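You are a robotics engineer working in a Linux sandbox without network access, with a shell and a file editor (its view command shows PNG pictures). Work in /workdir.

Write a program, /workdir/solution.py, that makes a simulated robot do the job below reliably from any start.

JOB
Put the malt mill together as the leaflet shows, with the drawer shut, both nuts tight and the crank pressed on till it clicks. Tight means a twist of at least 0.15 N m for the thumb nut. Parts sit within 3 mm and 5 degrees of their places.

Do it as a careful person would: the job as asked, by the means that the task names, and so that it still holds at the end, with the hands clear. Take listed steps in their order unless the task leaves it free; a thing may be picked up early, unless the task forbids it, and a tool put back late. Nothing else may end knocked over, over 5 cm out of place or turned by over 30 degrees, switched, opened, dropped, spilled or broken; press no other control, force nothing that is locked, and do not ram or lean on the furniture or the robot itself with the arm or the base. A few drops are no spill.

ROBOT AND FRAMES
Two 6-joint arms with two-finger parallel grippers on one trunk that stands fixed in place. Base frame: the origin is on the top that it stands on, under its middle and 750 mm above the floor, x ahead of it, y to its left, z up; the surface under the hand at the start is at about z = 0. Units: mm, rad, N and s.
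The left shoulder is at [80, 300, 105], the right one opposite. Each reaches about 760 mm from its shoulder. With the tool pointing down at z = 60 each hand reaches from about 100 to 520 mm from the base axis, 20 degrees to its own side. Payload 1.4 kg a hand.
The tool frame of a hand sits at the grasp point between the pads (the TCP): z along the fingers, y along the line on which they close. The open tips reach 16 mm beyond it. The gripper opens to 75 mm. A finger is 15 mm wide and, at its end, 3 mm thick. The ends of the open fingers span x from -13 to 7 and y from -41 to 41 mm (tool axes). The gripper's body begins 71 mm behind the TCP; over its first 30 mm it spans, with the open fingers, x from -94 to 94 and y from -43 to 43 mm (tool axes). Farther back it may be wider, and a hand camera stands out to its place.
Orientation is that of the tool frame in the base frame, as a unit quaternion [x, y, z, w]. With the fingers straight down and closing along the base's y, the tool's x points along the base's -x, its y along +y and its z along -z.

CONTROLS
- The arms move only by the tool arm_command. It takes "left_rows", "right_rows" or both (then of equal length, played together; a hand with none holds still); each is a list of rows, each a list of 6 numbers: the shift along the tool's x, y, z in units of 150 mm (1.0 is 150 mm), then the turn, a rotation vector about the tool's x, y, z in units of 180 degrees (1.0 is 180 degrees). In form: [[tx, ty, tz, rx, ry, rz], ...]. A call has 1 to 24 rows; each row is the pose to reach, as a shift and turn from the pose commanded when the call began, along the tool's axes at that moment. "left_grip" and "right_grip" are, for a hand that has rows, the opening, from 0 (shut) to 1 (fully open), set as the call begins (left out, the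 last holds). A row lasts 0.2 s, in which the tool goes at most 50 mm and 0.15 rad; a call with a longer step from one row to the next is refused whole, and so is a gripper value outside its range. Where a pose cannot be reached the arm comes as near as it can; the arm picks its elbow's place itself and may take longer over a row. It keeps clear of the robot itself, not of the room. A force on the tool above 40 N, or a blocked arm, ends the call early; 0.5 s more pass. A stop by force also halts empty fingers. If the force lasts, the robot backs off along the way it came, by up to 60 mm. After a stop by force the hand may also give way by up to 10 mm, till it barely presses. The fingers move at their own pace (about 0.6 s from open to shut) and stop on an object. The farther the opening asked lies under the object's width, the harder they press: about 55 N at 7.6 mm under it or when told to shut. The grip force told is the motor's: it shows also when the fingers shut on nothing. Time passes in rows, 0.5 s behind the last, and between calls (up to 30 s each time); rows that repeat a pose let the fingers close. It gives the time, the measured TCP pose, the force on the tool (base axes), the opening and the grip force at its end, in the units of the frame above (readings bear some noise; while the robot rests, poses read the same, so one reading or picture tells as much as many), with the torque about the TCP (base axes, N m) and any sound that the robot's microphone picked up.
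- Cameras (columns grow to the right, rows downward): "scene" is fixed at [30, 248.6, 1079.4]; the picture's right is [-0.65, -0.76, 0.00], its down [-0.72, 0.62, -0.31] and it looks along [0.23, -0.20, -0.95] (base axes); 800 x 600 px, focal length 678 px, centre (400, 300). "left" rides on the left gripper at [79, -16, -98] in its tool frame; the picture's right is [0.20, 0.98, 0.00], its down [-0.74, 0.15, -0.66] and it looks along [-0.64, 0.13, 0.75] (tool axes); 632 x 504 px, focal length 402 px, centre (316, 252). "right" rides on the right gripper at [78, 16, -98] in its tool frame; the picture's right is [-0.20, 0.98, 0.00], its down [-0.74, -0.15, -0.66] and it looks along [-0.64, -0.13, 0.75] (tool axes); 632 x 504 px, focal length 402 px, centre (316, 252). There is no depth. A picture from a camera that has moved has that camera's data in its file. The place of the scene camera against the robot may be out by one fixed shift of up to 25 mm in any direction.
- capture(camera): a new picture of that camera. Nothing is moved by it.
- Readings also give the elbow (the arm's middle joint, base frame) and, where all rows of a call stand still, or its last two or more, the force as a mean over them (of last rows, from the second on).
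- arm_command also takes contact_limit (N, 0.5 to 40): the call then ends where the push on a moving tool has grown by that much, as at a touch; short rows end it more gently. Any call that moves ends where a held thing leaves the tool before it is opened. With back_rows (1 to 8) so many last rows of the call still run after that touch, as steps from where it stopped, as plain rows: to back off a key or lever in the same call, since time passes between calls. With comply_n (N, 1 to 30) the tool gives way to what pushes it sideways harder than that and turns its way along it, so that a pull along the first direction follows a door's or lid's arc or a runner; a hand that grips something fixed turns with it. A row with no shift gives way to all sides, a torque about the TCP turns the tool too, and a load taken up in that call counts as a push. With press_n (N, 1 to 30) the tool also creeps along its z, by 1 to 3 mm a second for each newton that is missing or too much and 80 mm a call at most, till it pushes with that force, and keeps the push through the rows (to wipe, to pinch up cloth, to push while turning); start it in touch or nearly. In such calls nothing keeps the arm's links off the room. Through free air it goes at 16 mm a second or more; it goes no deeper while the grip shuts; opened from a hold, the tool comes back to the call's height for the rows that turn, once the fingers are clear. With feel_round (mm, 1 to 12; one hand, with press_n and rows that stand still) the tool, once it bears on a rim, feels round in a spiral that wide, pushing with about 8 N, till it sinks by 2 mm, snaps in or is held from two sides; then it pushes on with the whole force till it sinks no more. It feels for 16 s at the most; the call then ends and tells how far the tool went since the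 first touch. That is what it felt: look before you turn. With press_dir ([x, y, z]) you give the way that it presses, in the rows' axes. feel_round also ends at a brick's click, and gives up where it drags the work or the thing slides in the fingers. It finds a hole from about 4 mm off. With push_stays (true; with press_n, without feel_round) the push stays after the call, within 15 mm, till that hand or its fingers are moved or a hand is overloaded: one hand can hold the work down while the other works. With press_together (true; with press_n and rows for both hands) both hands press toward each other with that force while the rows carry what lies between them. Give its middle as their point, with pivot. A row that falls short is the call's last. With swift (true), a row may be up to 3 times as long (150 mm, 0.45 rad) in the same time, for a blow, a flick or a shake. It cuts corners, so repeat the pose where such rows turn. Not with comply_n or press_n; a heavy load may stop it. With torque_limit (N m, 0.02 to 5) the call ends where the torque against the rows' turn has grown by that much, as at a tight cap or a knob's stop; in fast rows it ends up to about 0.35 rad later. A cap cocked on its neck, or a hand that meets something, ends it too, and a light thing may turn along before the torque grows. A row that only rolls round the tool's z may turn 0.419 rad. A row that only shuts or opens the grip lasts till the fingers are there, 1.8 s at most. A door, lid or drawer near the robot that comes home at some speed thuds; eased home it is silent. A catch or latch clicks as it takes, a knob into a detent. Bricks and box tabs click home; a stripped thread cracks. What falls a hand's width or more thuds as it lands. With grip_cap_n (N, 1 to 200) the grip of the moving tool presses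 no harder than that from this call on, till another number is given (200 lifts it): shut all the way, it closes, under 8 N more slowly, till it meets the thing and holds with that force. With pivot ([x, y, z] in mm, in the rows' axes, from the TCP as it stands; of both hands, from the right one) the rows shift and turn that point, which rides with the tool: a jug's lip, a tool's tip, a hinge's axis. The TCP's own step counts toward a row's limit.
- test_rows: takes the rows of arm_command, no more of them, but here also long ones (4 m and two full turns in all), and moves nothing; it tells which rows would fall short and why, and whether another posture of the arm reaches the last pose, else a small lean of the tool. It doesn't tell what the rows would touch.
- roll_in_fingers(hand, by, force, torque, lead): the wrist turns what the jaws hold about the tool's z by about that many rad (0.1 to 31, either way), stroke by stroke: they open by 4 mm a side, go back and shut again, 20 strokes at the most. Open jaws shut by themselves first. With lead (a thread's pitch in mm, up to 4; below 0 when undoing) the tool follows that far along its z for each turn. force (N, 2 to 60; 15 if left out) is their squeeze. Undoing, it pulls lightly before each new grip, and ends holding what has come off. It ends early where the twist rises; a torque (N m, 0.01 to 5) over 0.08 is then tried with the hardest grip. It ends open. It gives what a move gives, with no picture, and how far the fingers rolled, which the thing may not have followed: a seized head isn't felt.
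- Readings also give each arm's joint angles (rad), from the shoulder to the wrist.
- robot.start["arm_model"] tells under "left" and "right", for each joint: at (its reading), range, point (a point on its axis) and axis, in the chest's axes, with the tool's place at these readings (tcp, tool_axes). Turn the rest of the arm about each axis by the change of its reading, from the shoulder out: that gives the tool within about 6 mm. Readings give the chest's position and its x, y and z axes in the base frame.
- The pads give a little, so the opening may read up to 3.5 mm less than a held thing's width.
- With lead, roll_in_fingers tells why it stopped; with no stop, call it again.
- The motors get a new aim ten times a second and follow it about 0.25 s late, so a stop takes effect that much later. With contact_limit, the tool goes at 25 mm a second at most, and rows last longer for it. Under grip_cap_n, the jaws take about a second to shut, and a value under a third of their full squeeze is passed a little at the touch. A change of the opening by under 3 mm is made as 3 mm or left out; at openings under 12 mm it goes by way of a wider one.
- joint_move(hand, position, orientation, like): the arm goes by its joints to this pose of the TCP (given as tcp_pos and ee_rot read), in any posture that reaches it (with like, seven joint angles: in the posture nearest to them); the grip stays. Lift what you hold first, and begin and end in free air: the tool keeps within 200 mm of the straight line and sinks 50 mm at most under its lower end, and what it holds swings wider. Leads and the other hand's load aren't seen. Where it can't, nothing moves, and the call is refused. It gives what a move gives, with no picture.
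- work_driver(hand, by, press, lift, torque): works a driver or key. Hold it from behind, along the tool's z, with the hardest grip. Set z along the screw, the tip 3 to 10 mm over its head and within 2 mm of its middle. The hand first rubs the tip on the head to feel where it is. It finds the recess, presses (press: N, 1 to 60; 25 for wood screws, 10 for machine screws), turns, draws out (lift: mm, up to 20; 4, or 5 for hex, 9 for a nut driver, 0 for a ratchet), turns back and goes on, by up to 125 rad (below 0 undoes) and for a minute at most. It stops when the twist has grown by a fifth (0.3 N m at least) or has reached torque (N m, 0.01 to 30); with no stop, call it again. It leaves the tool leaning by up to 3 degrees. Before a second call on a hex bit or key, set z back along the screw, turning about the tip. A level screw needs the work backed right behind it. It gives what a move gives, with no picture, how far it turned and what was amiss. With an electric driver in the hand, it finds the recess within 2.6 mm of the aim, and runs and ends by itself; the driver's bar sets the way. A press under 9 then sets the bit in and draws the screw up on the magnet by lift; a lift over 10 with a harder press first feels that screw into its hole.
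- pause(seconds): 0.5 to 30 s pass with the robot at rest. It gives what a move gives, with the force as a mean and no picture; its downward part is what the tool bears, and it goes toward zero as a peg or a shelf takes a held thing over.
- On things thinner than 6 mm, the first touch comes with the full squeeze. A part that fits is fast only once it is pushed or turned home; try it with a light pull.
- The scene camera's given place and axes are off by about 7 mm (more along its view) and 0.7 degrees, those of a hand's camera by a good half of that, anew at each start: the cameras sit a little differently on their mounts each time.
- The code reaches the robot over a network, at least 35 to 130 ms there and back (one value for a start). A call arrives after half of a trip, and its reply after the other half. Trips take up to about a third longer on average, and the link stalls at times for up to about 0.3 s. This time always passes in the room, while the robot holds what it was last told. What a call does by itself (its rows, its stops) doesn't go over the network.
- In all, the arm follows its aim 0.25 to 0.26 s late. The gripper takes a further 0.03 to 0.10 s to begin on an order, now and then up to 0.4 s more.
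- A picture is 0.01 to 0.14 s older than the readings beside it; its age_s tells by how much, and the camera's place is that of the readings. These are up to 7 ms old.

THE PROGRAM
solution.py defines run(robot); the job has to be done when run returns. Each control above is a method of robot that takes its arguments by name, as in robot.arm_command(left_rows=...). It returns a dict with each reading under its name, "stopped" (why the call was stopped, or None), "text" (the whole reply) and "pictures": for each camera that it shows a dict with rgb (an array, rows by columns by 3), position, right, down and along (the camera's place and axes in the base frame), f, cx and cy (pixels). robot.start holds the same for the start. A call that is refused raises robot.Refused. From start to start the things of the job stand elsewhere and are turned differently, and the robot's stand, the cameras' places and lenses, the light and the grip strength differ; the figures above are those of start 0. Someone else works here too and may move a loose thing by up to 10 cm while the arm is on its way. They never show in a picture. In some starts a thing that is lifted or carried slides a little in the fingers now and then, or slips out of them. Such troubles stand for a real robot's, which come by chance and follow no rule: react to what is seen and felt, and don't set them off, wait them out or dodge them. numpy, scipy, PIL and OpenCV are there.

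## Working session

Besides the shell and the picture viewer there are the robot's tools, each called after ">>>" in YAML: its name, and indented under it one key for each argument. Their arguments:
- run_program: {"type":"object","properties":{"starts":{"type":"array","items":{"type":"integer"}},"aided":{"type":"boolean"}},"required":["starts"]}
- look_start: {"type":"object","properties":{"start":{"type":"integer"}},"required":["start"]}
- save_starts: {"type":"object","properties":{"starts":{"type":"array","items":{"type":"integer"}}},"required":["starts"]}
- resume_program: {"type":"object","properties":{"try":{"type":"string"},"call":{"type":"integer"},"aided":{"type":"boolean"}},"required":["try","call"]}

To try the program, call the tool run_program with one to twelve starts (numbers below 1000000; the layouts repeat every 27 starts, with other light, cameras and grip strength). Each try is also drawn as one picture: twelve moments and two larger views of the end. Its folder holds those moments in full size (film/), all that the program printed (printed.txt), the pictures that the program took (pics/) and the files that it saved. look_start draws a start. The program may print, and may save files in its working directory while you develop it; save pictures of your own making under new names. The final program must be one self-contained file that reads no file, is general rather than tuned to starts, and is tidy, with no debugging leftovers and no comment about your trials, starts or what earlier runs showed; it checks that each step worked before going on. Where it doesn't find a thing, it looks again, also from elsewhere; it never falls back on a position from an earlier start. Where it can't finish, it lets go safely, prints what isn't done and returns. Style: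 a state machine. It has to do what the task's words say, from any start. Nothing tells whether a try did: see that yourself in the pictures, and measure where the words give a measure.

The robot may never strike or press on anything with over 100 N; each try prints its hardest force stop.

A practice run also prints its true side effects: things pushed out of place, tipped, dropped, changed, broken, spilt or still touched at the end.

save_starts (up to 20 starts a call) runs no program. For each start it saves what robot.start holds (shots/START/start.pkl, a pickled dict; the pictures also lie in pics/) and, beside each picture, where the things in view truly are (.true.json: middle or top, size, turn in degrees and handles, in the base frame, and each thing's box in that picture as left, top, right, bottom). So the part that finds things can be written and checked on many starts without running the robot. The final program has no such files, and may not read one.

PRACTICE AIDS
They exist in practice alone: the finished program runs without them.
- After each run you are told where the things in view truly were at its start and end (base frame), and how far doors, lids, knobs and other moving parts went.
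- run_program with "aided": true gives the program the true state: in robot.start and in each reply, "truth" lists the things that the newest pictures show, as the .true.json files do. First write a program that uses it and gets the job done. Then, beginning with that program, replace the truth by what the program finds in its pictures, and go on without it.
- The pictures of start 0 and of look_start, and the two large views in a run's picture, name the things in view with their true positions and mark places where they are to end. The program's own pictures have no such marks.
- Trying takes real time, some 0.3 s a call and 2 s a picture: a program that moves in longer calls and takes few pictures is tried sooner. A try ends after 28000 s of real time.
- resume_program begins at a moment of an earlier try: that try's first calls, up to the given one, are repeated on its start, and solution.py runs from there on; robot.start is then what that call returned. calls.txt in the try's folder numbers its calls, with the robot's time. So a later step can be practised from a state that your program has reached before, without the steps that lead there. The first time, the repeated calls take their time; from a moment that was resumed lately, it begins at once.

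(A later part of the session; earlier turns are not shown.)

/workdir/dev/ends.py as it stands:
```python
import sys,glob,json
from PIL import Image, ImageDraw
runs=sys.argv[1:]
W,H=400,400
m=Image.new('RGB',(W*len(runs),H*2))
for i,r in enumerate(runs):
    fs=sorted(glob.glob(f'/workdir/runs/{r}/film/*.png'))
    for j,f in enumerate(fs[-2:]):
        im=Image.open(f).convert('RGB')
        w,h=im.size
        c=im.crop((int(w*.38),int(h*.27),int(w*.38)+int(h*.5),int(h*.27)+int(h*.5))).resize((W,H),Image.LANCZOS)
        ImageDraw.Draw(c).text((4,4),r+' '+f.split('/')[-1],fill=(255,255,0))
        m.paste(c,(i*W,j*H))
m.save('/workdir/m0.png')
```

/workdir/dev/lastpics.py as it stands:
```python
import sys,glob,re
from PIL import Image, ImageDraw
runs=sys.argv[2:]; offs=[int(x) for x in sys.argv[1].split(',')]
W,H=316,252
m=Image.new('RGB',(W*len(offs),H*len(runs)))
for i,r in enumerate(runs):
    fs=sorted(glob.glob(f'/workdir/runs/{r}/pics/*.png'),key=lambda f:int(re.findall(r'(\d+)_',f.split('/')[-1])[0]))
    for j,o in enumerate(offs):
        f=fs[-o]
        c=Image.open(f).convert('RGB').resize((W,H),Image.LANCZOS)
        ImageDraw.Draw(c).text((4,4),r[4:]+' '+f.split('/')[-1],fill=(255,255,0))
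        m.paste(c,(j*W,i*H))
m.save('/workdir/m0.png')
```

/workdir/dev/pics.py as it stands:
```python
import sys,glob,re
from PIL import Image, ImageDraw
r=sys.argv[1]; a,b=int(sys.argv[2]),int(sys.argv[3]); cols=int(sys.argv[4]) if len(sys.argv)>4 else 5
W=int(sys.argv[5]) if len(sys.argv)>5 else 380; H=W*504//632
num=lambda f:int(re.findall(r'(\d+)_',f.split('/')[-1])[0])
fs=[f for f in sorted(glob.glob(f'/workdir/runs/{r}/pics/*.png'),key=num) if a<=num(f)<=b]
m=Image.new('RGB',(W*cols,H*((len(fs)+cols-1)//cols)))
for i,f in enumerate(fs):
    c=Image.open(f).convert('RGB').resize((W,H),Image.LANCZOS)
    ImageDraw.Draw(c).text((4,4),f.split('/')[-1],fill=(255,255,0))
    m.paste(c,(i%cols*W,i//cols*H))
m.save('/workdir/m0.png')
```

```bash
cd /workdir; md5sum solution.py runs/070_start253/solution.py; cp solution.py keep/sol_final_b.py; python3 dev/ends.py 070_start253 070_start244 070_start254 070_start261 070_start249; cp m0.png m1.png; python3 dev/lastpics.py 29,28,27,26,10,3 070_start253 070_start249 070_start261; python3 -c "
from PIL import Image
a=Image.open('/workdir/m1.png');b=Image.open('/workdir/m0.png')
m=Image.new('RGB',(a.width,a.height+b.height));m.paste(a,(0,0));m.paste(b,(0,a.height));m.save('/workdir/m0.png')"
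```

```text
cbefc29bc5f319d4788827ae6f8ee6ae  solution.py
cbefc29bc5f319d4788827ae6f8ee6ae  runs/070_start253/solution.py
```

View /workdir/m0.png

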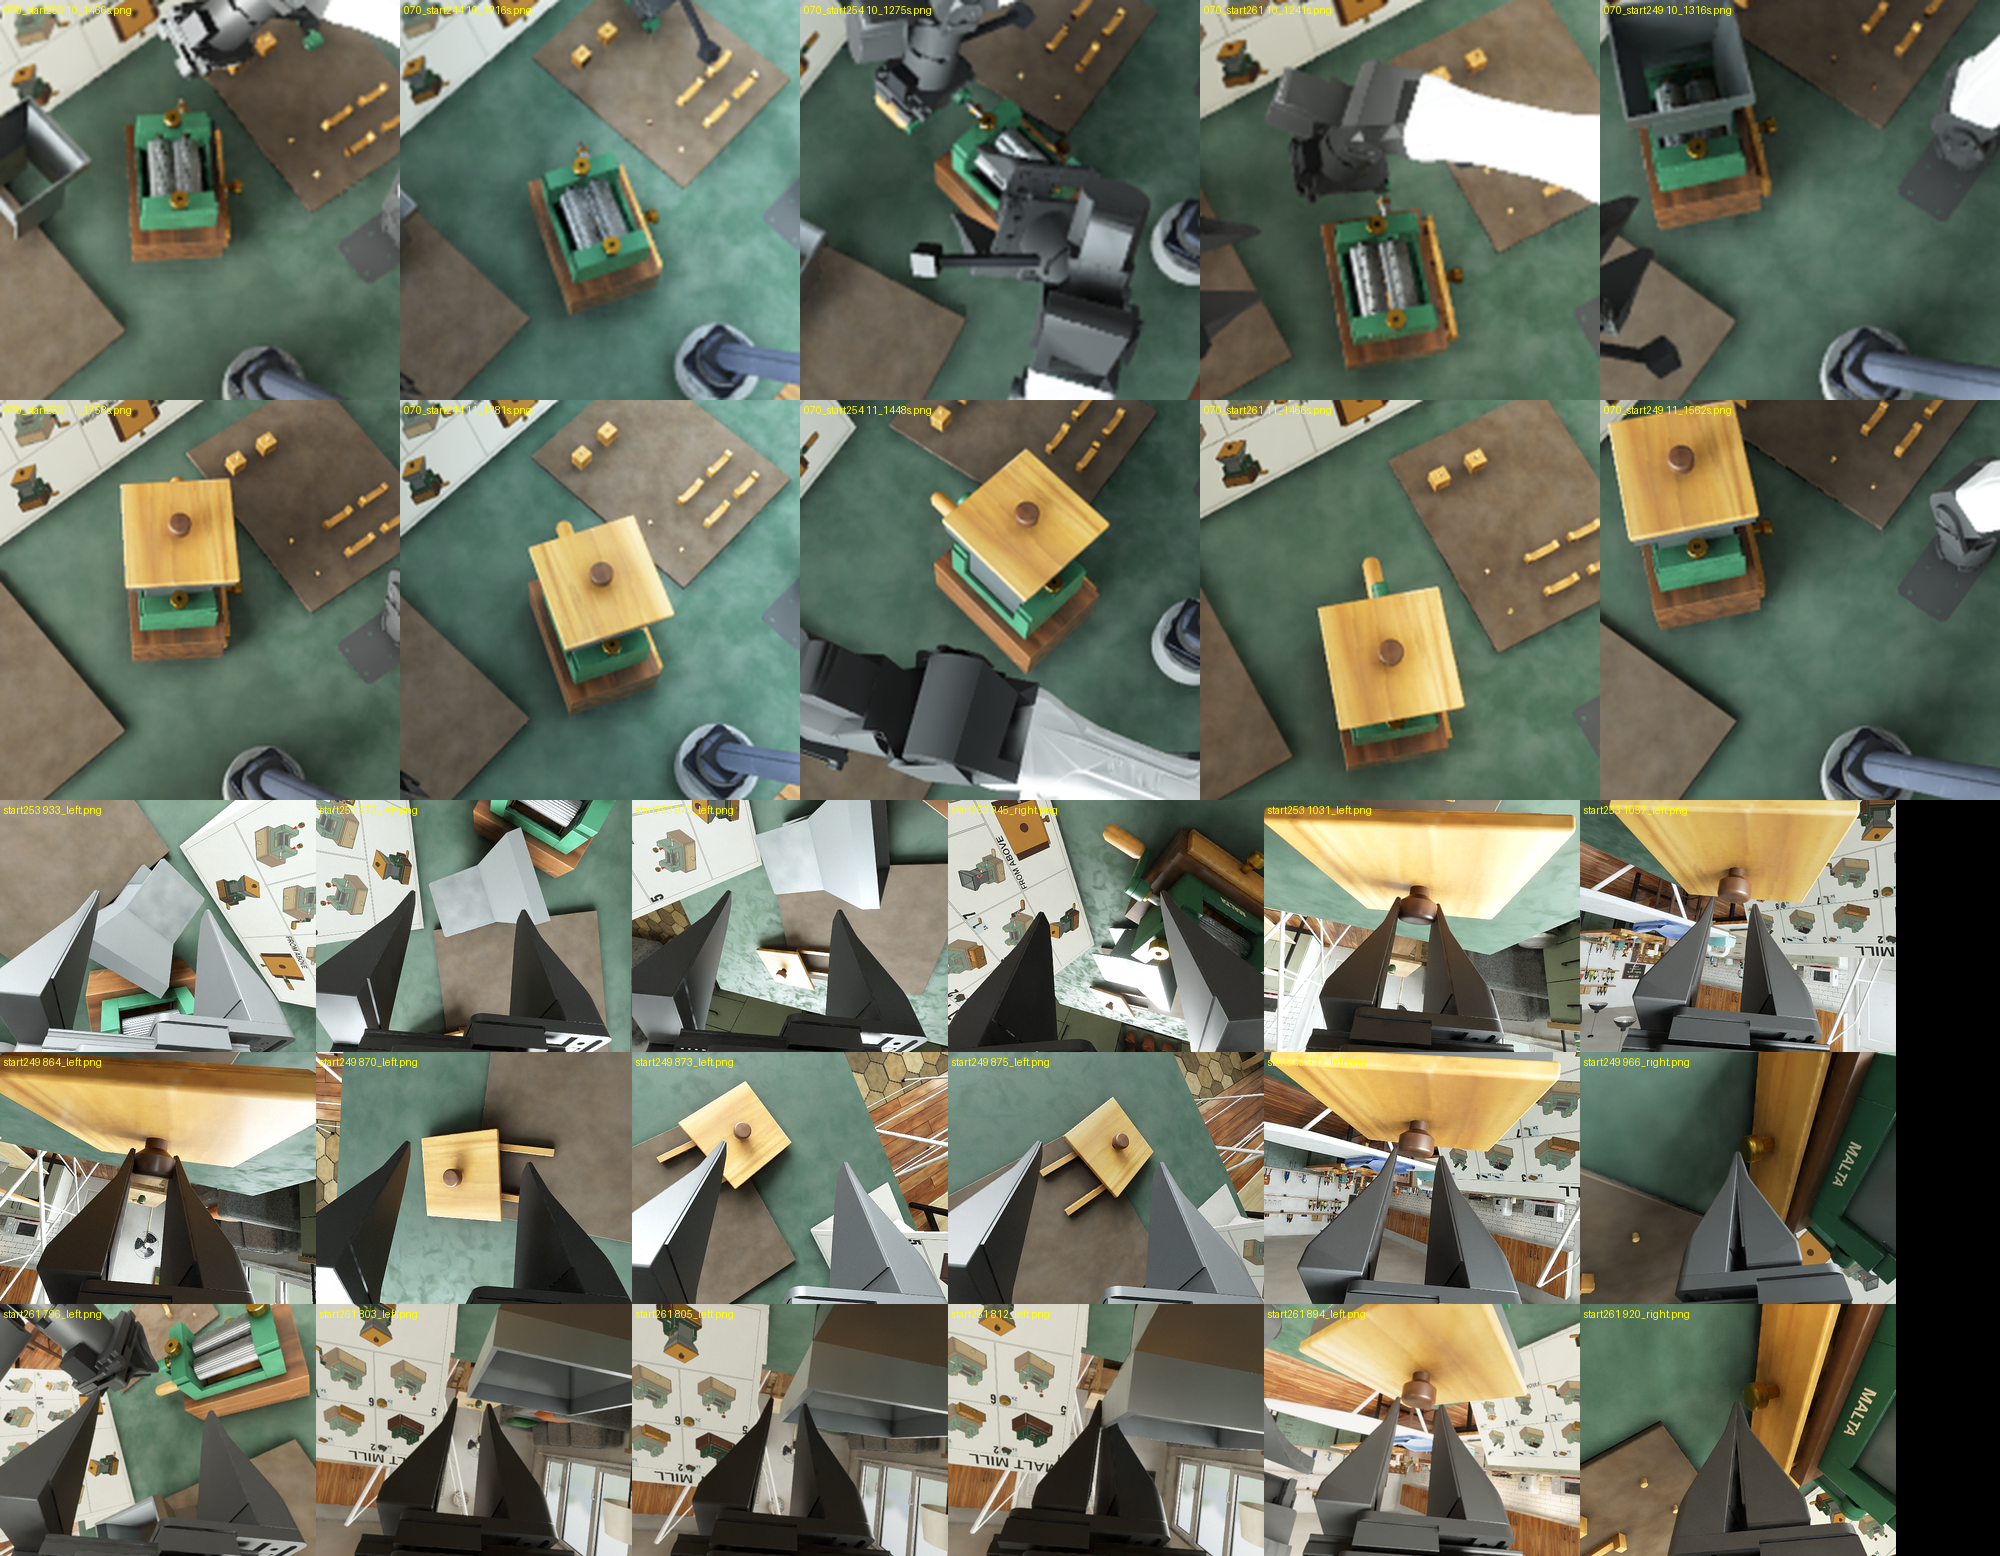

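```bash
cd /workdir; python3 dev/pics.py 070_start249 770 850 6 320
```

```text
(no output)
```

View /workdir/m0.png

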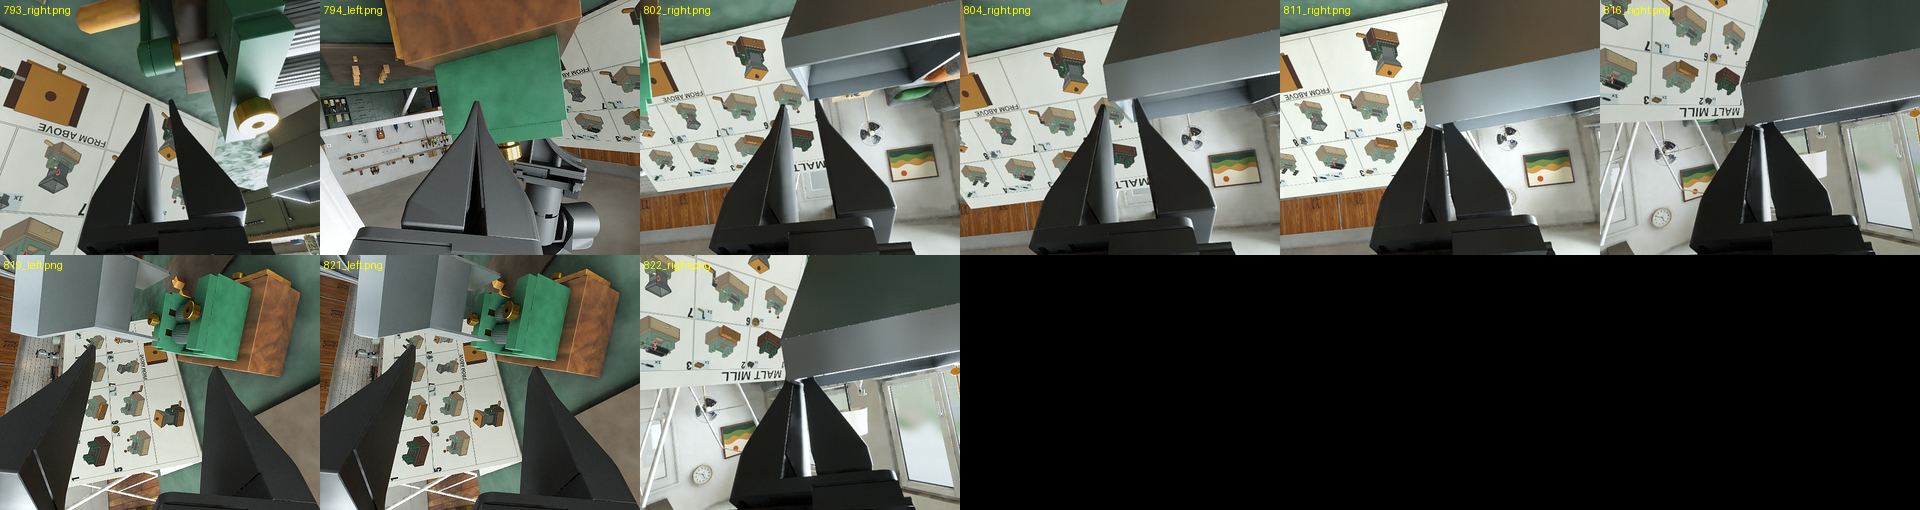

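>>> run_program:
  starts: [273,278,283,287,295]

```text
start 273: the program ran to its end; ended at 1487 s after 913 calls; force stops 0; side effects: none; picture: runs/071_start273/film.png
truly, at the start (base frame, mm): malt mill frame middle [352.0, 102.0, 77.0], turned -20.0 degrees; short roller middle [249.0, -164.0, 30.0], turned -95.0 degrees; drive roller middle [266.0, -231.0, 30.0], turned -95.0 degrees; bearing cap middle [446.0, -57.0, 16.0], turned 77.0 degrees; bearing cap middle [424.0, -167.0, 28.0], turned -95.0 degrees; mill hopper middle [424.0, 285.0, 80.0], turned -91.0 degrees; hopper lid middle [489.0, 498.0, 31.0], turned 34.0 degrees; grist drawer middle [250.0, 381.0, 36.0], turned 57.0 degrees; thumb nut middle [466.0, -100.0, 16.0], turned 81.0 degrees; thumb nut middle [337.0, -105.0, 16.0], turned -36.0 degrees; mill crank middle [418.0, -256.0, 19.0], turned -5.0 degrees; hopper board middle [345.0, 362.0, 9.0], turned -91.0 degrees; roller board middle [333.0, -179.0, 20.0], turned -95.0 degrees; malt mill leaflet middle [630.0, 20.0, 133.0], turned -91.0 degrees
truly, at the end (base frame, mm): malt mill frame middle [230.0, 65.0, 77.0], turned -12.0 degrees; bearing cap middle [177.0, 75.0, 130.0], turned 169.0 degrees; bearing cap middle [281.0, 54.0, 130.0], turned -11.0 degrees; mill hopper middle [229.0, 65.0, 160.0], turned 169.0 degrees; hopper lid middle [229.0, 64.0, 243.0], turned -11.0 degrees; grist drawer middle [225.0, 42.0, 38.0], turned -12.0 degrees; thumb nut middle [178.0, 75.0, 154.0], turned 172.0 degrees; mill crank middle [354.0, 23.0, 71.0], turned 79.0 degrees; hopper board middle [345.0, 362.0, 9.0], turned -91.0 degrees; roller board middle [333.0, -179.0, 20.0], turned -95.0 degrees
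a thumb nut: the nut 1 has to be taken another way
the hopper: the hopper is not where it was
the lid: it sits 6 mm and 4 degrees off
The mill is put together.

start 278: the program ran to its end; ended at 2224 s after 1149 calls; force stops 0; side effects: none; picture: runs/071_start278/film.png
truly, at the start (base frame, mm): malt mill frame middle [386.0, -145.0, 77.0], turned 163.0 degrees; short roller middle [265.0, -367.0, 30.0], turned -90.0 degrees; drive roller middle [288.0, -432.0, 30.0], turned -90.0 degrees; bearing cap middle [440.0, -300.0, 28.0], turned -90.0 degrees; bearing cap middle [440.0, -355.0, 28.0], turned -90.0 degrees; mill hopper middle [431.0, 104.0, 80.0], turned -85.0 degrees; hopper lid middle [445.0, 291.0, 36.0], turned 78.0 degrees; grist drawer middle [265.0, 134.0, 36.0], turned -85.0 degrees; thumb nut middle [209.0, -256.0, 16.0], turned -15.0 degrees; thumb nut middle [354.0, -266.0, 16.0], turned 51.0 degrees; mill crank middle [442.0, -444.0, 19.0], turned 0.0 degrees; roller board middle [350.0, -375.0, 20.0], turned -90.0 degrees; hopper board middle [345.0, 171.0, 9.0], turned -85.0 degrees; malt mill leaflet middle [652.0, -153.0, 133.0], turned -90.0 degrees
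truly, at the end (base frame, mm): malt mill frame middle [327.0, -119.0, 77.0], turned -47.0 degrees; short roller middle [338.0, -107.0, 108.0], turned 43.0 degrees; drive roller middle [331.0, -147.0, 108.0], turned -137.0 degrees; bearing cap middle [363.0, -158.0, 130.0], turned -48.0 degrees; bearing cap middle [290.0, -80.0, 130.0], turned -47.0 degrees; mill hopper middle [431.0, 104.0, 80.0], turned -85.0 degrees; hopper lid middle [445.0, 291.0, 36.0], turned 78.0 degrees; grist drawer middle [310.0, -134.0, 38.0], turned -47.0 degrees; thumb nut middle [291.0, -80.0, 154.0], turned 97.0 degrees; thumb nut middle [137.0, -53.0, 10.0], turned 90.0 degrees; mill crank middle [441.0, -444.0, 19.0], turned 0.0 degrees; roller board middle [350.0, -375.0, 20.0], turned -90.0 degrees; hopper board middle [345.0, 171.0, 9.0], turned -85.0 degrees
the drawer: the frame is not where it was
a thumb nut: the nut 1 has to be taken another way
a thumb nut: the nut 1 slipped out of the fingers
a thumb nut: the nut 1 slipped out of the fingers
a thumb nut: the nut 1 slipped out of the fingers
Not done: a thumb nut, the crank, the hopper, the lid.

start 283: the program ran to its end; ended at 1459 s after 941 calls; force stops 0; side effects: none; picture: runs/071_start283/film.png
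truly, at the start (base frame, mm): malt mill frame middle [284.0, 56.0, 77.0], turned -55.0 degrees; short roller middle [265.0, -217.0, 30.0], turned -90.0 degrees; drive roller middle [288.0, -282.0, 30.0], turned -90.0 degrees; bearing cap middle [440.0, -150.0, 28.0], turned -90.0 degrees; bearing cap middle [366.0, -96.0, 16.0], turned -96.0 degrees; mill hopper middle [430.0, 265.0, 80.0], turned -90.0 degrees; hopper lid middle [467.0, 505.0, 28.0], turned 3.0 degrees; grist drawer middle [252.0, 367.0, 36.0], turned 63.0 degrees; mill crank middle [442.0, -294.0, 19.0], turned 0.0 degrees; hopper board middle [350.0, 340.0, 9.0], turned -90.0 degrees; roller board middle [350.0, -225.0, 20.0], turned -90.0 degrees; malt mill leaflet middle [635.0, 163.0, 133.0], turned -90.0 degrees
truly, at the end (base frame, mm): malt mill frame middle [207.0, 15.0, 77.0], turned -6.0 degrees; drive roller middle [227.0, -4.0, 108.0], turned -96.0 degrees; bearing cap middle [260.0, 9.0, 130.0], turned -6.0 degrees; mill hopper middle [207.0, 14.0, 160.0], turned 174.0 degrees; hopper lid middle [207.0, 15.0, 243.0], turned -96.0 degrees; grist drawer middle [204.0, -8.0, 38.0], turned -6.0 degrees; mill crank middle [334.0, -16.0, 71.0], turned 85.0 degrees; hopper board middle [350.0, 340.0, 9.0], turned -90.0 degrees; roller board middle [350.0, -225.0, 20.0], turned -90.0 degrees
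The mill is put together.

start 287: the program ran to its end; ended at 1361 s after 818 calls; force stops 0; side effects: none; picture: runs/071_start287/film.png
truly, at the start (base frame, mm): malt mill frame middle [300.0, -124.0, 77.0], turned 23.0 degrees; short roller middle [216.0, -368.0, 30.0], turned -89.0 degrees; drive roller middle [239.0, -433.0, 30.0], turned -89.0 degrees; bearing cap middle [421.0, -285.0, 26.0], turned -38.0 degrees; bearing cap middle [391.0, -354.0, 28.0], turned -89.0 degrees; mill hopper middle [354.0, 64.0, 80.0], turned -91.0 degrees; hopper lid middle [391.0, 239.0, 36.0], turned 114.0 degrees; grist drawer middle [192.0, 167.0, 36.0], turned -77.0 degrees; thumb nut middle [160.0, -493.0, 16.0], turned -86.0 degrees; thumb nut middle [303.0, -355.0, 16.0], turned 62.0 degrees; mill crank middle [393.0, -443.0, 19.0], turned 1.0 degrees; hopper board middle [275.0, 140.0, 9.0], turned -91.0 degrees; roller board middle [301.0, -375.0, 20.0], turned -89.0 degrees; malt mill leaflet middle [600.0, -104.0, 133.0], turned -89.0 degrees
truly, at the end (base frame, mm): malt mill frame middle [340.0, -126.0, 77.0], turned -49.0 degrees; bearing cap middle [304.0, -85.0, 130.0], turned -49.0 degrees; mill hopper middle [339.0, -125.0, 160.0], turned -49.0 degrees; hopper lid middle [339.0, -124.0, 243.0], turned 131.0 degrees; grist drawer middle [321.0, -141.0, 38.0], turned -49.0 degrees; thumb nut middle [305.0, -86.0, 154.0], turned -25.0 degrees; roller board middle [301.0, -375.0, 20.0], turned -89.0 degrees; hopper board middle [275.0, 140.0, 9.0], turned -91.0 degrees
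The mill is put together.

start 295: the program ran to its end; ended at 1431 s after 896 calls; force stops 0; side effects: none; picture: runs/071_start295/film.png
truly, at the start (base frame, mm): malt mill frame middle [320.0, 77.0, 77.0], turned -37.0 degrees; short roller middle [265.0, -167.0, 30.0], turned -90.0 degrees; drive roller middle [288.0, -232.0, 30.0], turned -90.0 degrees; bearing cap middle [502.0, -44.0, 20.0], turned -11.0 degrees; bearing cap middle [516.0, -158.0, 20.0], turned -91.0 degrees; mill hopper middle [432.0, 279.0, 80.0], turned -93.0 degrees; hopper lid middle [381.0, 530.0, 31.0], turned -40.0 degrees; grist drawer middle [272.0, 356.0, 36.0], turned -93.0 degrees; thumb nut middle [206.0, -74.0, 16.0], turned 100.0 degrees; thumb nut middle [300.0, -95.0, 16.0], turned -90.0 degrees; mill crank middle [442.0, -244.0, 19.0], turned 0.0 degrees; hopper board middle [357.0, 382.0, 9.0], turned -93.0 degrees; roller board middle [350.0, -175.0, 20.0], turned -90.0 degrees; malt mill leaflet middle [645.0, 92.0, 133.0], turned -88.0 degrees
truly, at the end (base frame, mm): malt mill frame middle [204.0, 44.0, 77.0], turned -13.0 degrees; bearing cap middle [152.0, 56.0, 130.0], turned -13.0 degrees; hopper lid middle [203.0, 43.0, 243.0], turned 167.0 degrees; grist drawer middle [199.0, 22.0, 38.0], turned -13.0 degrees; thumb nut middle [152.0, 56.0, 154.0], turned 39.0 degrees; mill crank middle [327.0, -1.0, 71.0], turned 78.0 degrees; hopper board middle [357.0, 382.0, 9.0], turned -93.0 degrees; roller board middle [350.0, -175.0, 20.0], turned -90.0 degrees
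The mill is put together.
```

View /workdir/runs/071_start278/film.png

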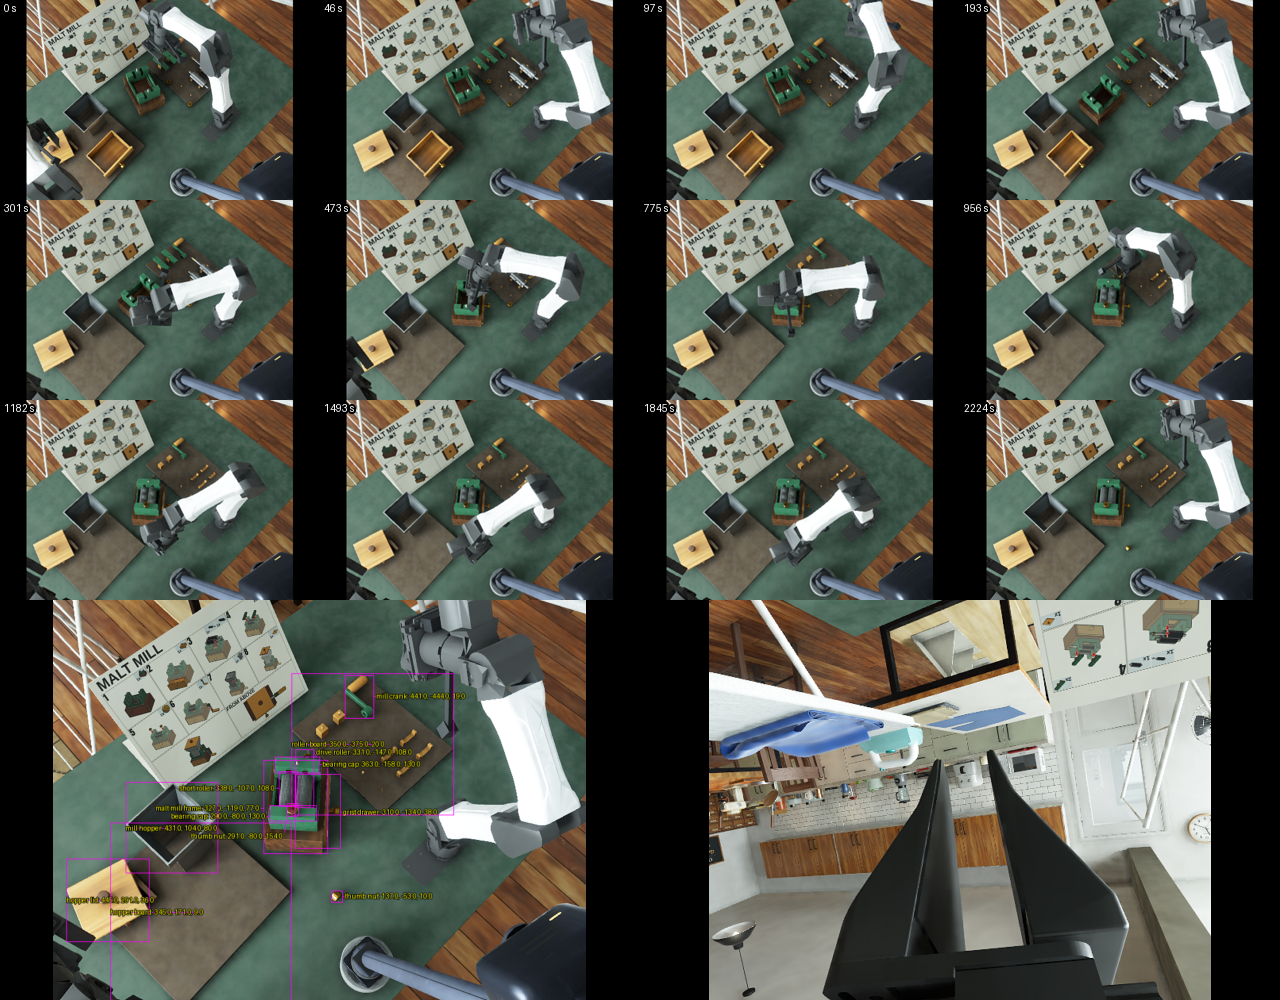

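```bash
cd /workdir; ls runs/071_start278/pics | grep png | sort -n | awk -F_ '$1>=700' | tr '\n' ' '; python3 dev/pics.py 071_start278 880 1300 12 165; python3 -c "
from PIL import Image; print(Image.open('/workdir/m0.png').size)"
```

```text
700_right.png 702_right.png 707_right.png 709_right.png 718_right.png 721_right.png 723_right.png 728_right.png 730_right.png 738_right.png 741_right.png 743_right.png 749_right.png 751_right.png 760_right.png 763_right.png 765_right.png 771_right.png 773_right.png 781_right.png 785_right.png 787_right.png 791_right.png 793_right.png 801_right.png 804_right.png 806_right.png 812_right.png 814_right.png 821_right.png 825_right.png 827_right.png 833_right.png 835_right.png 843_right.png 846_right.png 848_right.png 854_right.png 856_right.png 864_right.png 868_right.png 870_right.png 876_right.png 878_right.png 886_right.png 889_right.png 891_right.png 896_right.png 898_right.png 906_right.png 910_right.png 912_right.png 918_right.png 920_right.png 928_right.png 931_right.png 933_right.png 939_right.png 941_right.png 949_right.png 953_right.png 955_right.png 961_right.png 963_right.png 971_right.png 974_right.png 976_right.png 985_left.png 987_left.png 990_left.png 995_right.png 998_right.png 1002_right.png 1006_right.png 1008_right.png 1014_right.png 1016_right.png 1024_right.png 1027_right.png 1029_right.png 1036_right.png 1038_right.png 1046_right.png 1049_right.png 1051_right.png 1057_right.png 1059_right.png 1067_right.png 1070_right.png 1072_right.png 1078_right.png 1081_right.png 1089_right.png 1092_right.png 1094_right.png 1100_right.png 1102_right.png 1110_right.png 1113_right.png 1115_right.png 1120_right.png 1122_right.png 1130_right.png 1134_right.png 1136_right.png 1142_right.png 1144_right.png 1153_right.png 1156_right.png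 1158_right.png 1164_right.png 1166_right.png 1175_right.png 1178_right.png 1180_right.png 1185_right.png 1187_right.png 1196_right.png 1199_right.png 1201_right.png 1205_right.png 1207_right.png 1215_right.png (1980, 917)
```

View /workdir/m0.png

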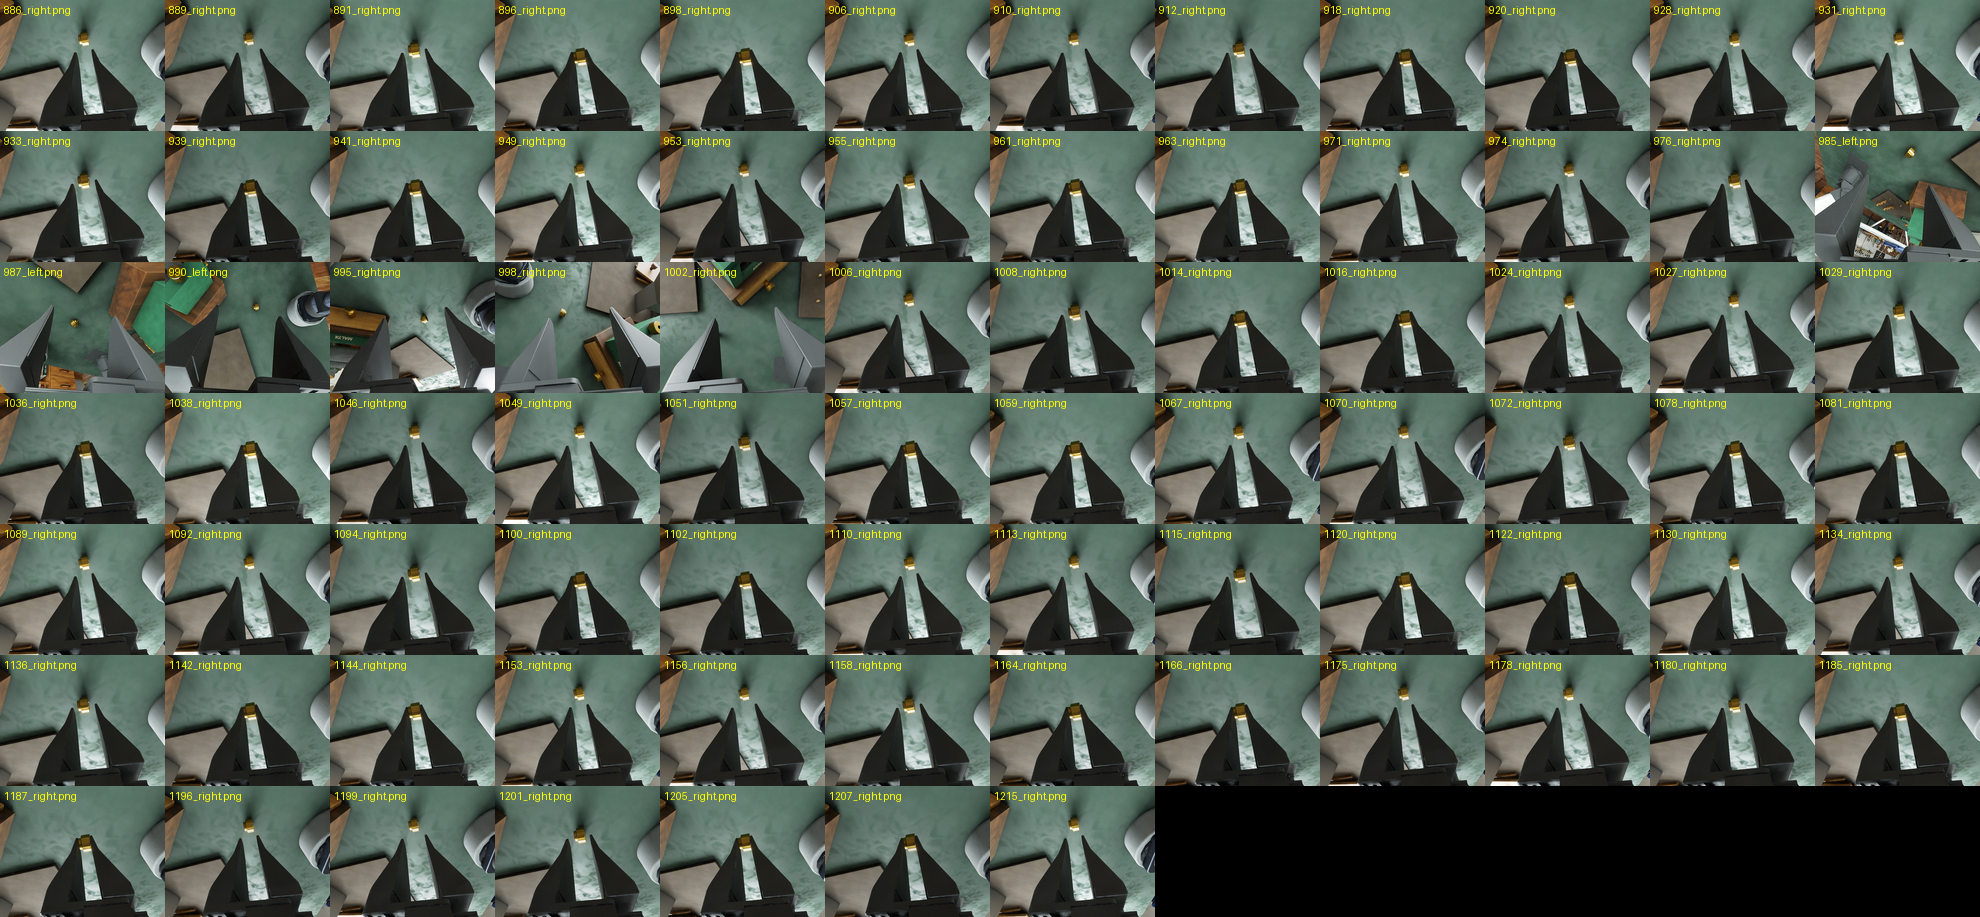

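```bash
cd /workdir; sed -n '/^def stopovers/,$p' src/70_grasps.py; sed -n '/def check(self)/,$p' src/90_job.py | grep -v "if TRACE" | head -120
```

```text
def stopovers(hands, thing, rests, seat):
    """A seat of poses at which to put the thing down, each costed by the rest of the way from there, in however many more grasps.

    `rests` has a row of poses for each side that the thing can lie on.
    """
    # A nut may be let go tipped, which lets the hand turn it farther over; it then drops flat.
    tips = np.array([0, -1, 1] if thing.shape is NUT else [0])
    square = np.abs(rests[:, :, 2, :3]).max(-1) > 0.99
    rests = rests @ about(Y, 21 * DEG * tips[:, None, None] * square)
    lowest = apply(rests, thing.shape.corners)[..., 2].min(-1)
    rests[..., 2, 3] += lowest[0] - lowest
    solids, taking, placing = hands[0].world.solids(but=[thing]), [], []
    for pinch, hand in itertools.product(PINCHES[thing.shape], hands):
        balls = roomy_balls(hand.side, pinch.wide)
        some = balls[(balls[:, 3] > 8) | (np.arange(len(balls)) % 5 == 0)]
        tools = pinch.tools if thing.shape is not NUT else pinch.tools[np.abs(pinch.tools[:, 1:3, 1]).max(1) > 0.999]
        costs = np.full((*rests.shape[:3], len(tools)), np.inf)
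        for k in np.ndindex(rests.shape[:2]):
            room = least_gap(apply(pose(-lowest[0, k[1], 0] * Z) @ rests[k][0] @ tools, balls[:, :3]), balls[:, 3], [])
            poses = rests[k][:, None] @ tools[room > 1.5]
            cost = strain(hand, approach_path(poses))[0] + 2 / np.minimum(room[room > 1.5], 8)
            rows = np.isfinite(cost)
            cost[rows] += np.where(least_gap(apply(poses[rows], some[:, :3]), some[:, 3], solids) > 1.5, 0, np.inf)
            costs[k][:, room > 1.5] = cost
        rows = np.isfinite(costs).any((0, 1, 2))
        if rows.any():
            taking.append(costs[..., rows].reshape(len(tips), -1, rows.sum()) + pinch.cost)
            placing += [move.cost for move in placings(hand, thing, pinch, tools[rows], np.zeros(rows.sum()), seat, slack=2)]
    taking = np.concatenate(taking, 2) + 0.7 * (rests[0, :, :, 2, 2] < 0.99).reshape(-1, 1)
    onward = (taking[0] + placing).min(1)
    for _ in range(3):
        onward = np.minimum(onward, (taking[0] + (taking + onward[:, None]).min((0, 1))).min(1) + REGRASP_COST)
    return Seat(None, rests, 25 * Z, costs=np.add.outer(0.5 * np.abs(tips), np.minimum(onward, NO_WAY) + REGRASP_COST).ravel())


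Handover = collections.namedtuple("Handover", "cost giving taking place")
NO_HANDOVER = Handover(np.inf, NO_MOVE, NO_MOVE, None)
MEETING_LOW, MEETING_HIGH = (200, -120, 200), (420, 120, 380)
HANDS_APART = 30


def handover(thing, holds, seat):
    """The cheapest way to pass the thing in mid-air from one of the `holds`, Moves of one hand, to the other hand and so to the seat."""
    def few(moves):
        moves = sorted((move for move in moves if np.isfinite(move.cost)), key=lambda move: move.cost)
        return moves[:40] + moves[40:240:5]

    def hands_at(moves):
        balls = np.array([hand_balls(move.hand.side, round(move.pinch.wide)) for move in moves])
        balls = balls[:, (balls[0, :, 3] > 0) | (np.arange(balls.shape[1]) % 3 == 0)]
        return apply(np.array([move.grasp for move in moves]), balls[..., :3]), balls[0, :, 3]

    holds, best = few(holds), NO_HANDOVER
    takes = holds and few(move for pinch in PINCHES[thing.shape] for move in
                          placings(holds[0].hand.other, thing, pinch, pinch.tools, np.full(len(pinch.tools), pinch.cost), seat, 3))
    if not takes:
        return best
    (centres, radii), theirs = hands_at(holds), hands_at(takes)
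    apart = np.array([ball_gap(own[None], radii, *theirs) for own in centres])
    costs = np.add.outer([move.cost for move in holds], [move.cost for move in takes]) + REGRASP_COST
    costs += np.where(apart > HANDS_APART, 10 / np.maximum(apart - HANDS_APART + 5, 5), np.inf)
    places = pose(RANDOM.uniform(MEETING_LOW, MEETING_HIGH, (3000, 3)), Rotation.from_quat(RANDOM.normal(size=(3000, 4))).as_rotvec())
    for k in np.argsort(costs, axis=None)[:20]:
        pair = holds[k // len(takes)], takes[k % len(takes)]
        if costs.flat[k] + 0.5 > best.cost:
            break
        postures = [move.hand.model.solve(places[:, None] @ move.grasp @ back(np.array([0, APPROACH]))) for move in pair]
        room = np.minimum(*(joint_room(q).min(1) for q in postures))
        rows = np.argsort(-room)[:min((room > 0.1).sum(), 20)]
        if len(rows):
            free = np.minimum(*(move.hand.clearance(q[rows, 0], move.pinch.wide, [thing, move.hand.other])
                                for move, q in zip(pair, postures)))
            arms = [move.hand.balls(q[rows, 0], move.pinch.wide) for move, q in zip(pair, postures)]
            more = np.where((free > 2 * FREE) & (ball_gap(*arms[0], *arms[1]) > HANDS_APART - 6), 0.1 / room[rows], np.inf)
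            best = cheapest([best, Handover(costs.flat[k] + more.min(), *pair, places[rows[more.argmin()]])])
    return best


def plan_handover(hand, thing, seat):
    """The Move with which this hand best picks the thing up for the other to take it on, costed to the seat."""
    best = handover(thing, [Move(cost + pinch.cost, hand, pinch, grasp, None, 0) for pinch in PINCHES[thing.shape]
                            for cost, grasp in zip(pick_costs(hand, thing, pinch, thing.pose @ pinch.tools), pinch.tools)], seat)
    return best.giving._replace(cost=best.cost)
    def check(self):
        """Measures the part on the mill, from as many places as it takes to be sure."""
        task, part, sights = self.task, self.task.part, []
        task.done, self.fitted = False, [thing for thing in self.fitted if thing is not part]
        for k, hand in enumerate(3 * sorted(self.hands, key=lambda hand: norm(hand.pose[:3, 3] - part.middle))):
            if k >= 2:
                self.park(hand.other)
            seen = self.look(hand, self.frame, part) if k < 2 else self.observe(hand, [self.frame, part], part.middle, away_from=sights)
            if part in seen:
                sights.append(unit(part.middle - hand.camera.pose[:3, 3]))
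            home, far, turn = task.misfit()
            sure = k and sights and np.trace(self.belief.cov(part.seen_from(self.frame)[1])[:3, :3]) < 1.5
            if sure and far < 0.7 * task.within[0] and turn < 0.7 * task.within[1] * DEG:
                break
        if not sights:
            task.fed = False
            self.relocate(part)
        home, far, turn = task.misfit()
        if far < task.seat.length + 10:
            part.attach(self.frame)
        if far > task.within[0] or turn > task.within[1] * DEG or not task.fast:
            aside = norm(np.cross((task.seat.base.pose @ home - part.pose)[:3, 3], task.seat.way_in))
            task.fed = bool(task.fasten) and aside < 5 and far < 0.7 * task.seat.length and turn < 15 * DEG
            if task.fed:
                return self.fasten
            raise Setback(f"it sits {far:.0f} mm and {turn / DEG:.0f} degrees off")
        if part.shape.spin is X:
            part.put(home, spread(0.4, 0.3 * DEG), self.frame)
        task.fed = task.done = True
        self.fitted.append(part)
        return self.choose

    def check_drawer(self):
        """The shut drawer may creep out when the frame is slid or jolted."""
        self.task = self.tasks[0]
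        self.drawer.doubt(CREPT)
        return self.check

    def give_up(self):
        """Puts down what is held and clears the hands."""
            if self.holder:
                self.put_aside(self.holder)
        return self.finish

    def finish(self):
        for hand in self.hands:
                self.park(hand)
        left = [task.label for task in self.tasks if not task.done]
        print("Not done: " + ", ".join(left) + "." if left else "The mill is put together.")

    # ---- where the frame is to stand

    def work_stand(self, slides):
        """The arm beside the rollers works best with the frame's length across its reach and the crank's end ahead."""
        side = np.sign(self.rollers[0].pose[1, 3]) if self.rollers[0].known else -1
        out = slides.stands[:, :2, 3] - LINK_ENDS[0, :2] * (1, side)
        askew = np.arccos(np.clip((unit(out) * (slides.stands @ about(Z, -side * 80 * DEG))[:, :2, 0]).sum(1), -1, 1))
        studs = apply(slides.stands, np.outer([-STUD_X, STUD_X], X))
        cramped = np.maximum(168 - norm(studs).min(1), 0)      # a nut this near the trunk is hard to turn
        return np.argmin(((norm(out) - 320) / 60) ** 2 + (askew / (15 * DEG)) ** 2 + (15 / np.maximum(slides.room, 1)) ** 2
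                         + (cramped / 14) ** 2 + slides.costs / 600)

    def drawer_stand(self, slides, work):
        """A stand, little off the way to the stand `work`, with room and reach for the drawer before its mouth."""
        room = np.minimum(slides.floor.room_round(slides.stands, (-75, 85), (-205, -60)), slides.room - 5)
        costs = np.where(room > 4, (slides.costs + slides.costs_from(work)) / 150 + 8 / np.maximum(room, 4), np.inf)
        best = np.inf, None
        for _ in range(50):
            k = costs.argmin()
            if costs[k] + 3.5 > best[0] or np.isinf(costs[k]):
                break
            with self.frame.supposed(slides.stands[k]):
                cost = costs[k] + min(plan(self.hands, self.drawer, self.task.seat).cost, 12)
                with self.drawer.supposed(self.task.seat.along(DRAWER_HOME, 55)):
                    cost += plan(self.hands, self.drawer, Seat(self.frame, DRAWER_HOME, -55 * Y), {DRAWER: POKES[DRAWER][:1]}).cost
            best = min(best, (cost, k), key=lambda option: option[0])
            far, turn = gap(slides.stands[np.isfinite(costs)], slides.stands[k])
            costs[np.nonzero(np.isfinite(costs))[0][(far < 45) & (turn < 15 * DEG)]] = np.inf
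        if best[1] is None:
            raise Setback("there is no room for it before the frame")
        return best[1]


def run(robot):
    Job(robot).run()
```

```bash
cd /workdir; cat dev/pl.py | cut -c1-220; cat dev/psim.py | cut -c1-220; python3 dev/pics.py 071_start278 560 745 10 198
```

```text
from lay import *
from fake import Fake
from solution import *
import solution
def world(i,kind=None):
    w=(kind or Worker)(Fake(i)); w.explored=True
    for t in layout(i):
        th=[u for u in w.things if u.shape is SH[t['name']] and not u.known]
        if not th: continue
        T=tpose(t)
        if th[0].shape in (CAP,NUT) and t['tilt']>60:
            T=pose(t['centre'])@about(Z,t['yaw']*DEG)@about(Y,-t['tilt']*DEG)@pose(-th[0].shape.middle)
        th[0].put(T,spread(.3,.003))
    for h in w.hands: h.model.set_joints(np.array([-0.25,-0.45,1.45,1.25,PI/2,0]))
    return w
def seats(w):
    f=w.frame; spins=about(X,np.arange(-2,3)*PI/12); home=pose((0,-9.7,8.3)); A=np.arange(-12,12)*PI/12
    return [(w.drawer,Seat(f,home,(0,-122,0),[45,55,65,75],detours=inv(home)@drawer_at_mouth(4,-6,4,1)),pose((0,-9.7,7.4))),
     (w.rollers[0],Seat(f,pose((0,-SLOT_Y,AXLE_Z))@spins,(0,0,46),[0,6,11,15,18,21]),pose((0,-SLOT_Y,AXLE_Z))),
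     (w.rollers[1],Seat(f,pose((0,SLOT_Y,AXLE_Z))@HALF_TURN[:,None]@spins,(0,0,46),[0,6,11,15,18,21]),pose((0,SLOT_Y,AXLE_Z))),
     *[(c,Seat(f,pose((x,0,CHEEK_TOP))@HALF_TURN,(0,0,26),[0,3,6]),pose((x,0,CHEEK_TOP))) for c,x in zip(w.caps,(-STUD_X,STUD_X))],
     *[(c,Seat(f,pose((x,0,152.2))@about(Z,A),(0,0,19),[8],detours=about(Z,[-SWEEP,SWEEP])),pose((x,0,152.2))) for c,x in zip(w.nuts,(-STUD_X,STUD_X))],
     (w.crank,Seat(f,pose((92.3,-SLOT_Y,AXLE_Z))@about(X,A),(20,0,0),[4],abs(A)),pose((92.3,-SLOT_Y,AXLE_Z))),
     (w.hopper,Seat(f,pose((0,0,LEDGE_Z))@HALF_TURN,(0,0,82),[0,5]),pose((0,0,LEDGE_Z))),
     (w.lid,Seat(f,pose((0,0,229.1))@QUARTER_TURNS,(0,0,15)),pose((0,0,229.1)))]
ln=lambda T:np.degrees(np.arccos(np.clip(-T[2,2],-1,1)))
def pokes(w):
    f=w.frame; out=''
    for t,seat in ((w.drawer,Seat(f,pose((0,-9.7,7.4)),(0,-55,0))),(w.crank,Seat(f,pose((92.3,-SLOT_Y,AXLE_Z)),(6,0,0)))):
        m=plan(w.hands,t,seat.along(seat.poses[0],seat.length),seat,POKES); out+=' %s%4.1f'%(m.hand.name[0],m.cost) if m.hand else ' -----'
    return out
if __name__=='__main__':
  i=int(sys.argv[1]); print('             ',*['%-5s'%n for n in 'draw drive short cap- cap+ nut- nut+ crank hopp lid pdraw pcran'.split()])
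  for x,y in eval(sys.argv[2]):
   for yaw in eval(sys.argv[3]):
    w=world(i); t0=time.time()
    w.frame.put(pose((x,y,0),(0,0,yaw*DEG)),0); out=''
    for t,seat,end in seats(w):
        if t.known:
            m=plan(w.hands,t,t.pose,seat)
            out+=' %s%4.1f'%(m.hand.name[0],m.cost) if m.hand and m.cost<99 else ' -----'
            if t is w.crank and m.hand: ca=' (%d)'%np.degrees(log(m.home)[3])
            elif t is w.crank: ca=''
        t.put(end,0,w.frame)
        if t is w.crank: pk=pokes(w)
    print('%3d %4d %4d'%(x,y,yaw),out+pk+ca,'%.0fs'%(time.time()-t0),flush=True)
import sys
args=sys.argv[1:]; sys.argv=['x','[]','-q']
from t_nw import *
import sim, pickle
Hand.any_way=sim._any; Hand.route=sim._route
class PSim(Sim):
    def relocate(s,t):
        if not t.known: t.put(t.last_pose,spread(.3,.003))
    def shake(s,t):
        sh=t.shape; fl=Floor(s.solids(but=[t]),over_boards=True); mid=t.middle
        for _ in range(3000):
            r=s.rng; up=sh.ups[0]
            if sh in (CAP,NUT,CRANK,LID) and r.uniform()<.55: up=sh.ups[r.integers(len(sh.ups))]
            a=r.uniform(0,2*PI); d=100*r.uniform()**.5
            p=np.array([mid[0]+d*np.cos(a),mid[1]+d*np.sin(a),0.])
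            T=about(Z,r.uniform(0,2*PI))@sh.resting(up,np.inf)[0]; T=pose(p-apply(T,sh.middle)*(1,1,0))@T
            c=apply(T,sh.skin); g=s.ground(c)
            if g.min()==g.max() and fl.room(c).min()>4 and np.abs(c[:,1]).max()<590 and c[:,0].min()>100 and c[:,0].max()<560:
                t.put(pose(g[0]*Z)@T,spread(.3,.003)); return
    def fetch(s):
        k=s.task
        if k is not s.__dict__.get('shaken'):
            s.shaken=k; s.t0=time.time(); s.picks=0; s.fails=[]
            for t in k.parts[:1]: s.shake(t)
            s.before=[t.pose for t in k.parts]
        s.picks+=1
        if s.picks>5:
            for t in k.parts: print('FAIL',s.tag,t.name,t.middle.round(),t.pose[2,:3].round(2),'yaw %.0f'%np.degrees(np.arctan2(t.pose[1,1],t.pose[0,1])),'frame',s.frame.pose[:2,3].round(),np.degrees(log(s.frame.pose)[5]
            pickle.dump((s.tag,s.tasks.index(k),{t.name:t.pose for t in s.things if t.known},s.before),open('/workdir/dev/pf/%s_%d.pkl'%(s.tag,s.tasks.index(k)),'wb'))
            k.part=k.parts[0]; k.part.put(inv(s.frame.pose)@k.seat.along(k.seat.poses[np.argmin(k.seat.costs)],0),0,s.frame); k.fed=k.fast=k.done=True; s.fitted.append(k.part); k.effort=0
            return s.choose
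        return Job.fetch(s)
    def check(s):
        print('ok',s.tag,s.task.label,s.__dict__.get('picks'),'%.0fs'%(time.time()-s.__dict__.get('t0',0)),flush=True); return Job.check(s)
import t_nw; t_nw.Sim=PSim
if __name__=='__main__':
  for i in eval(args[0]):
    w=start(i%27); w.rng=np.random.default_rng(i); w.tag=i; w.run(); sys.stdout.flush()
```

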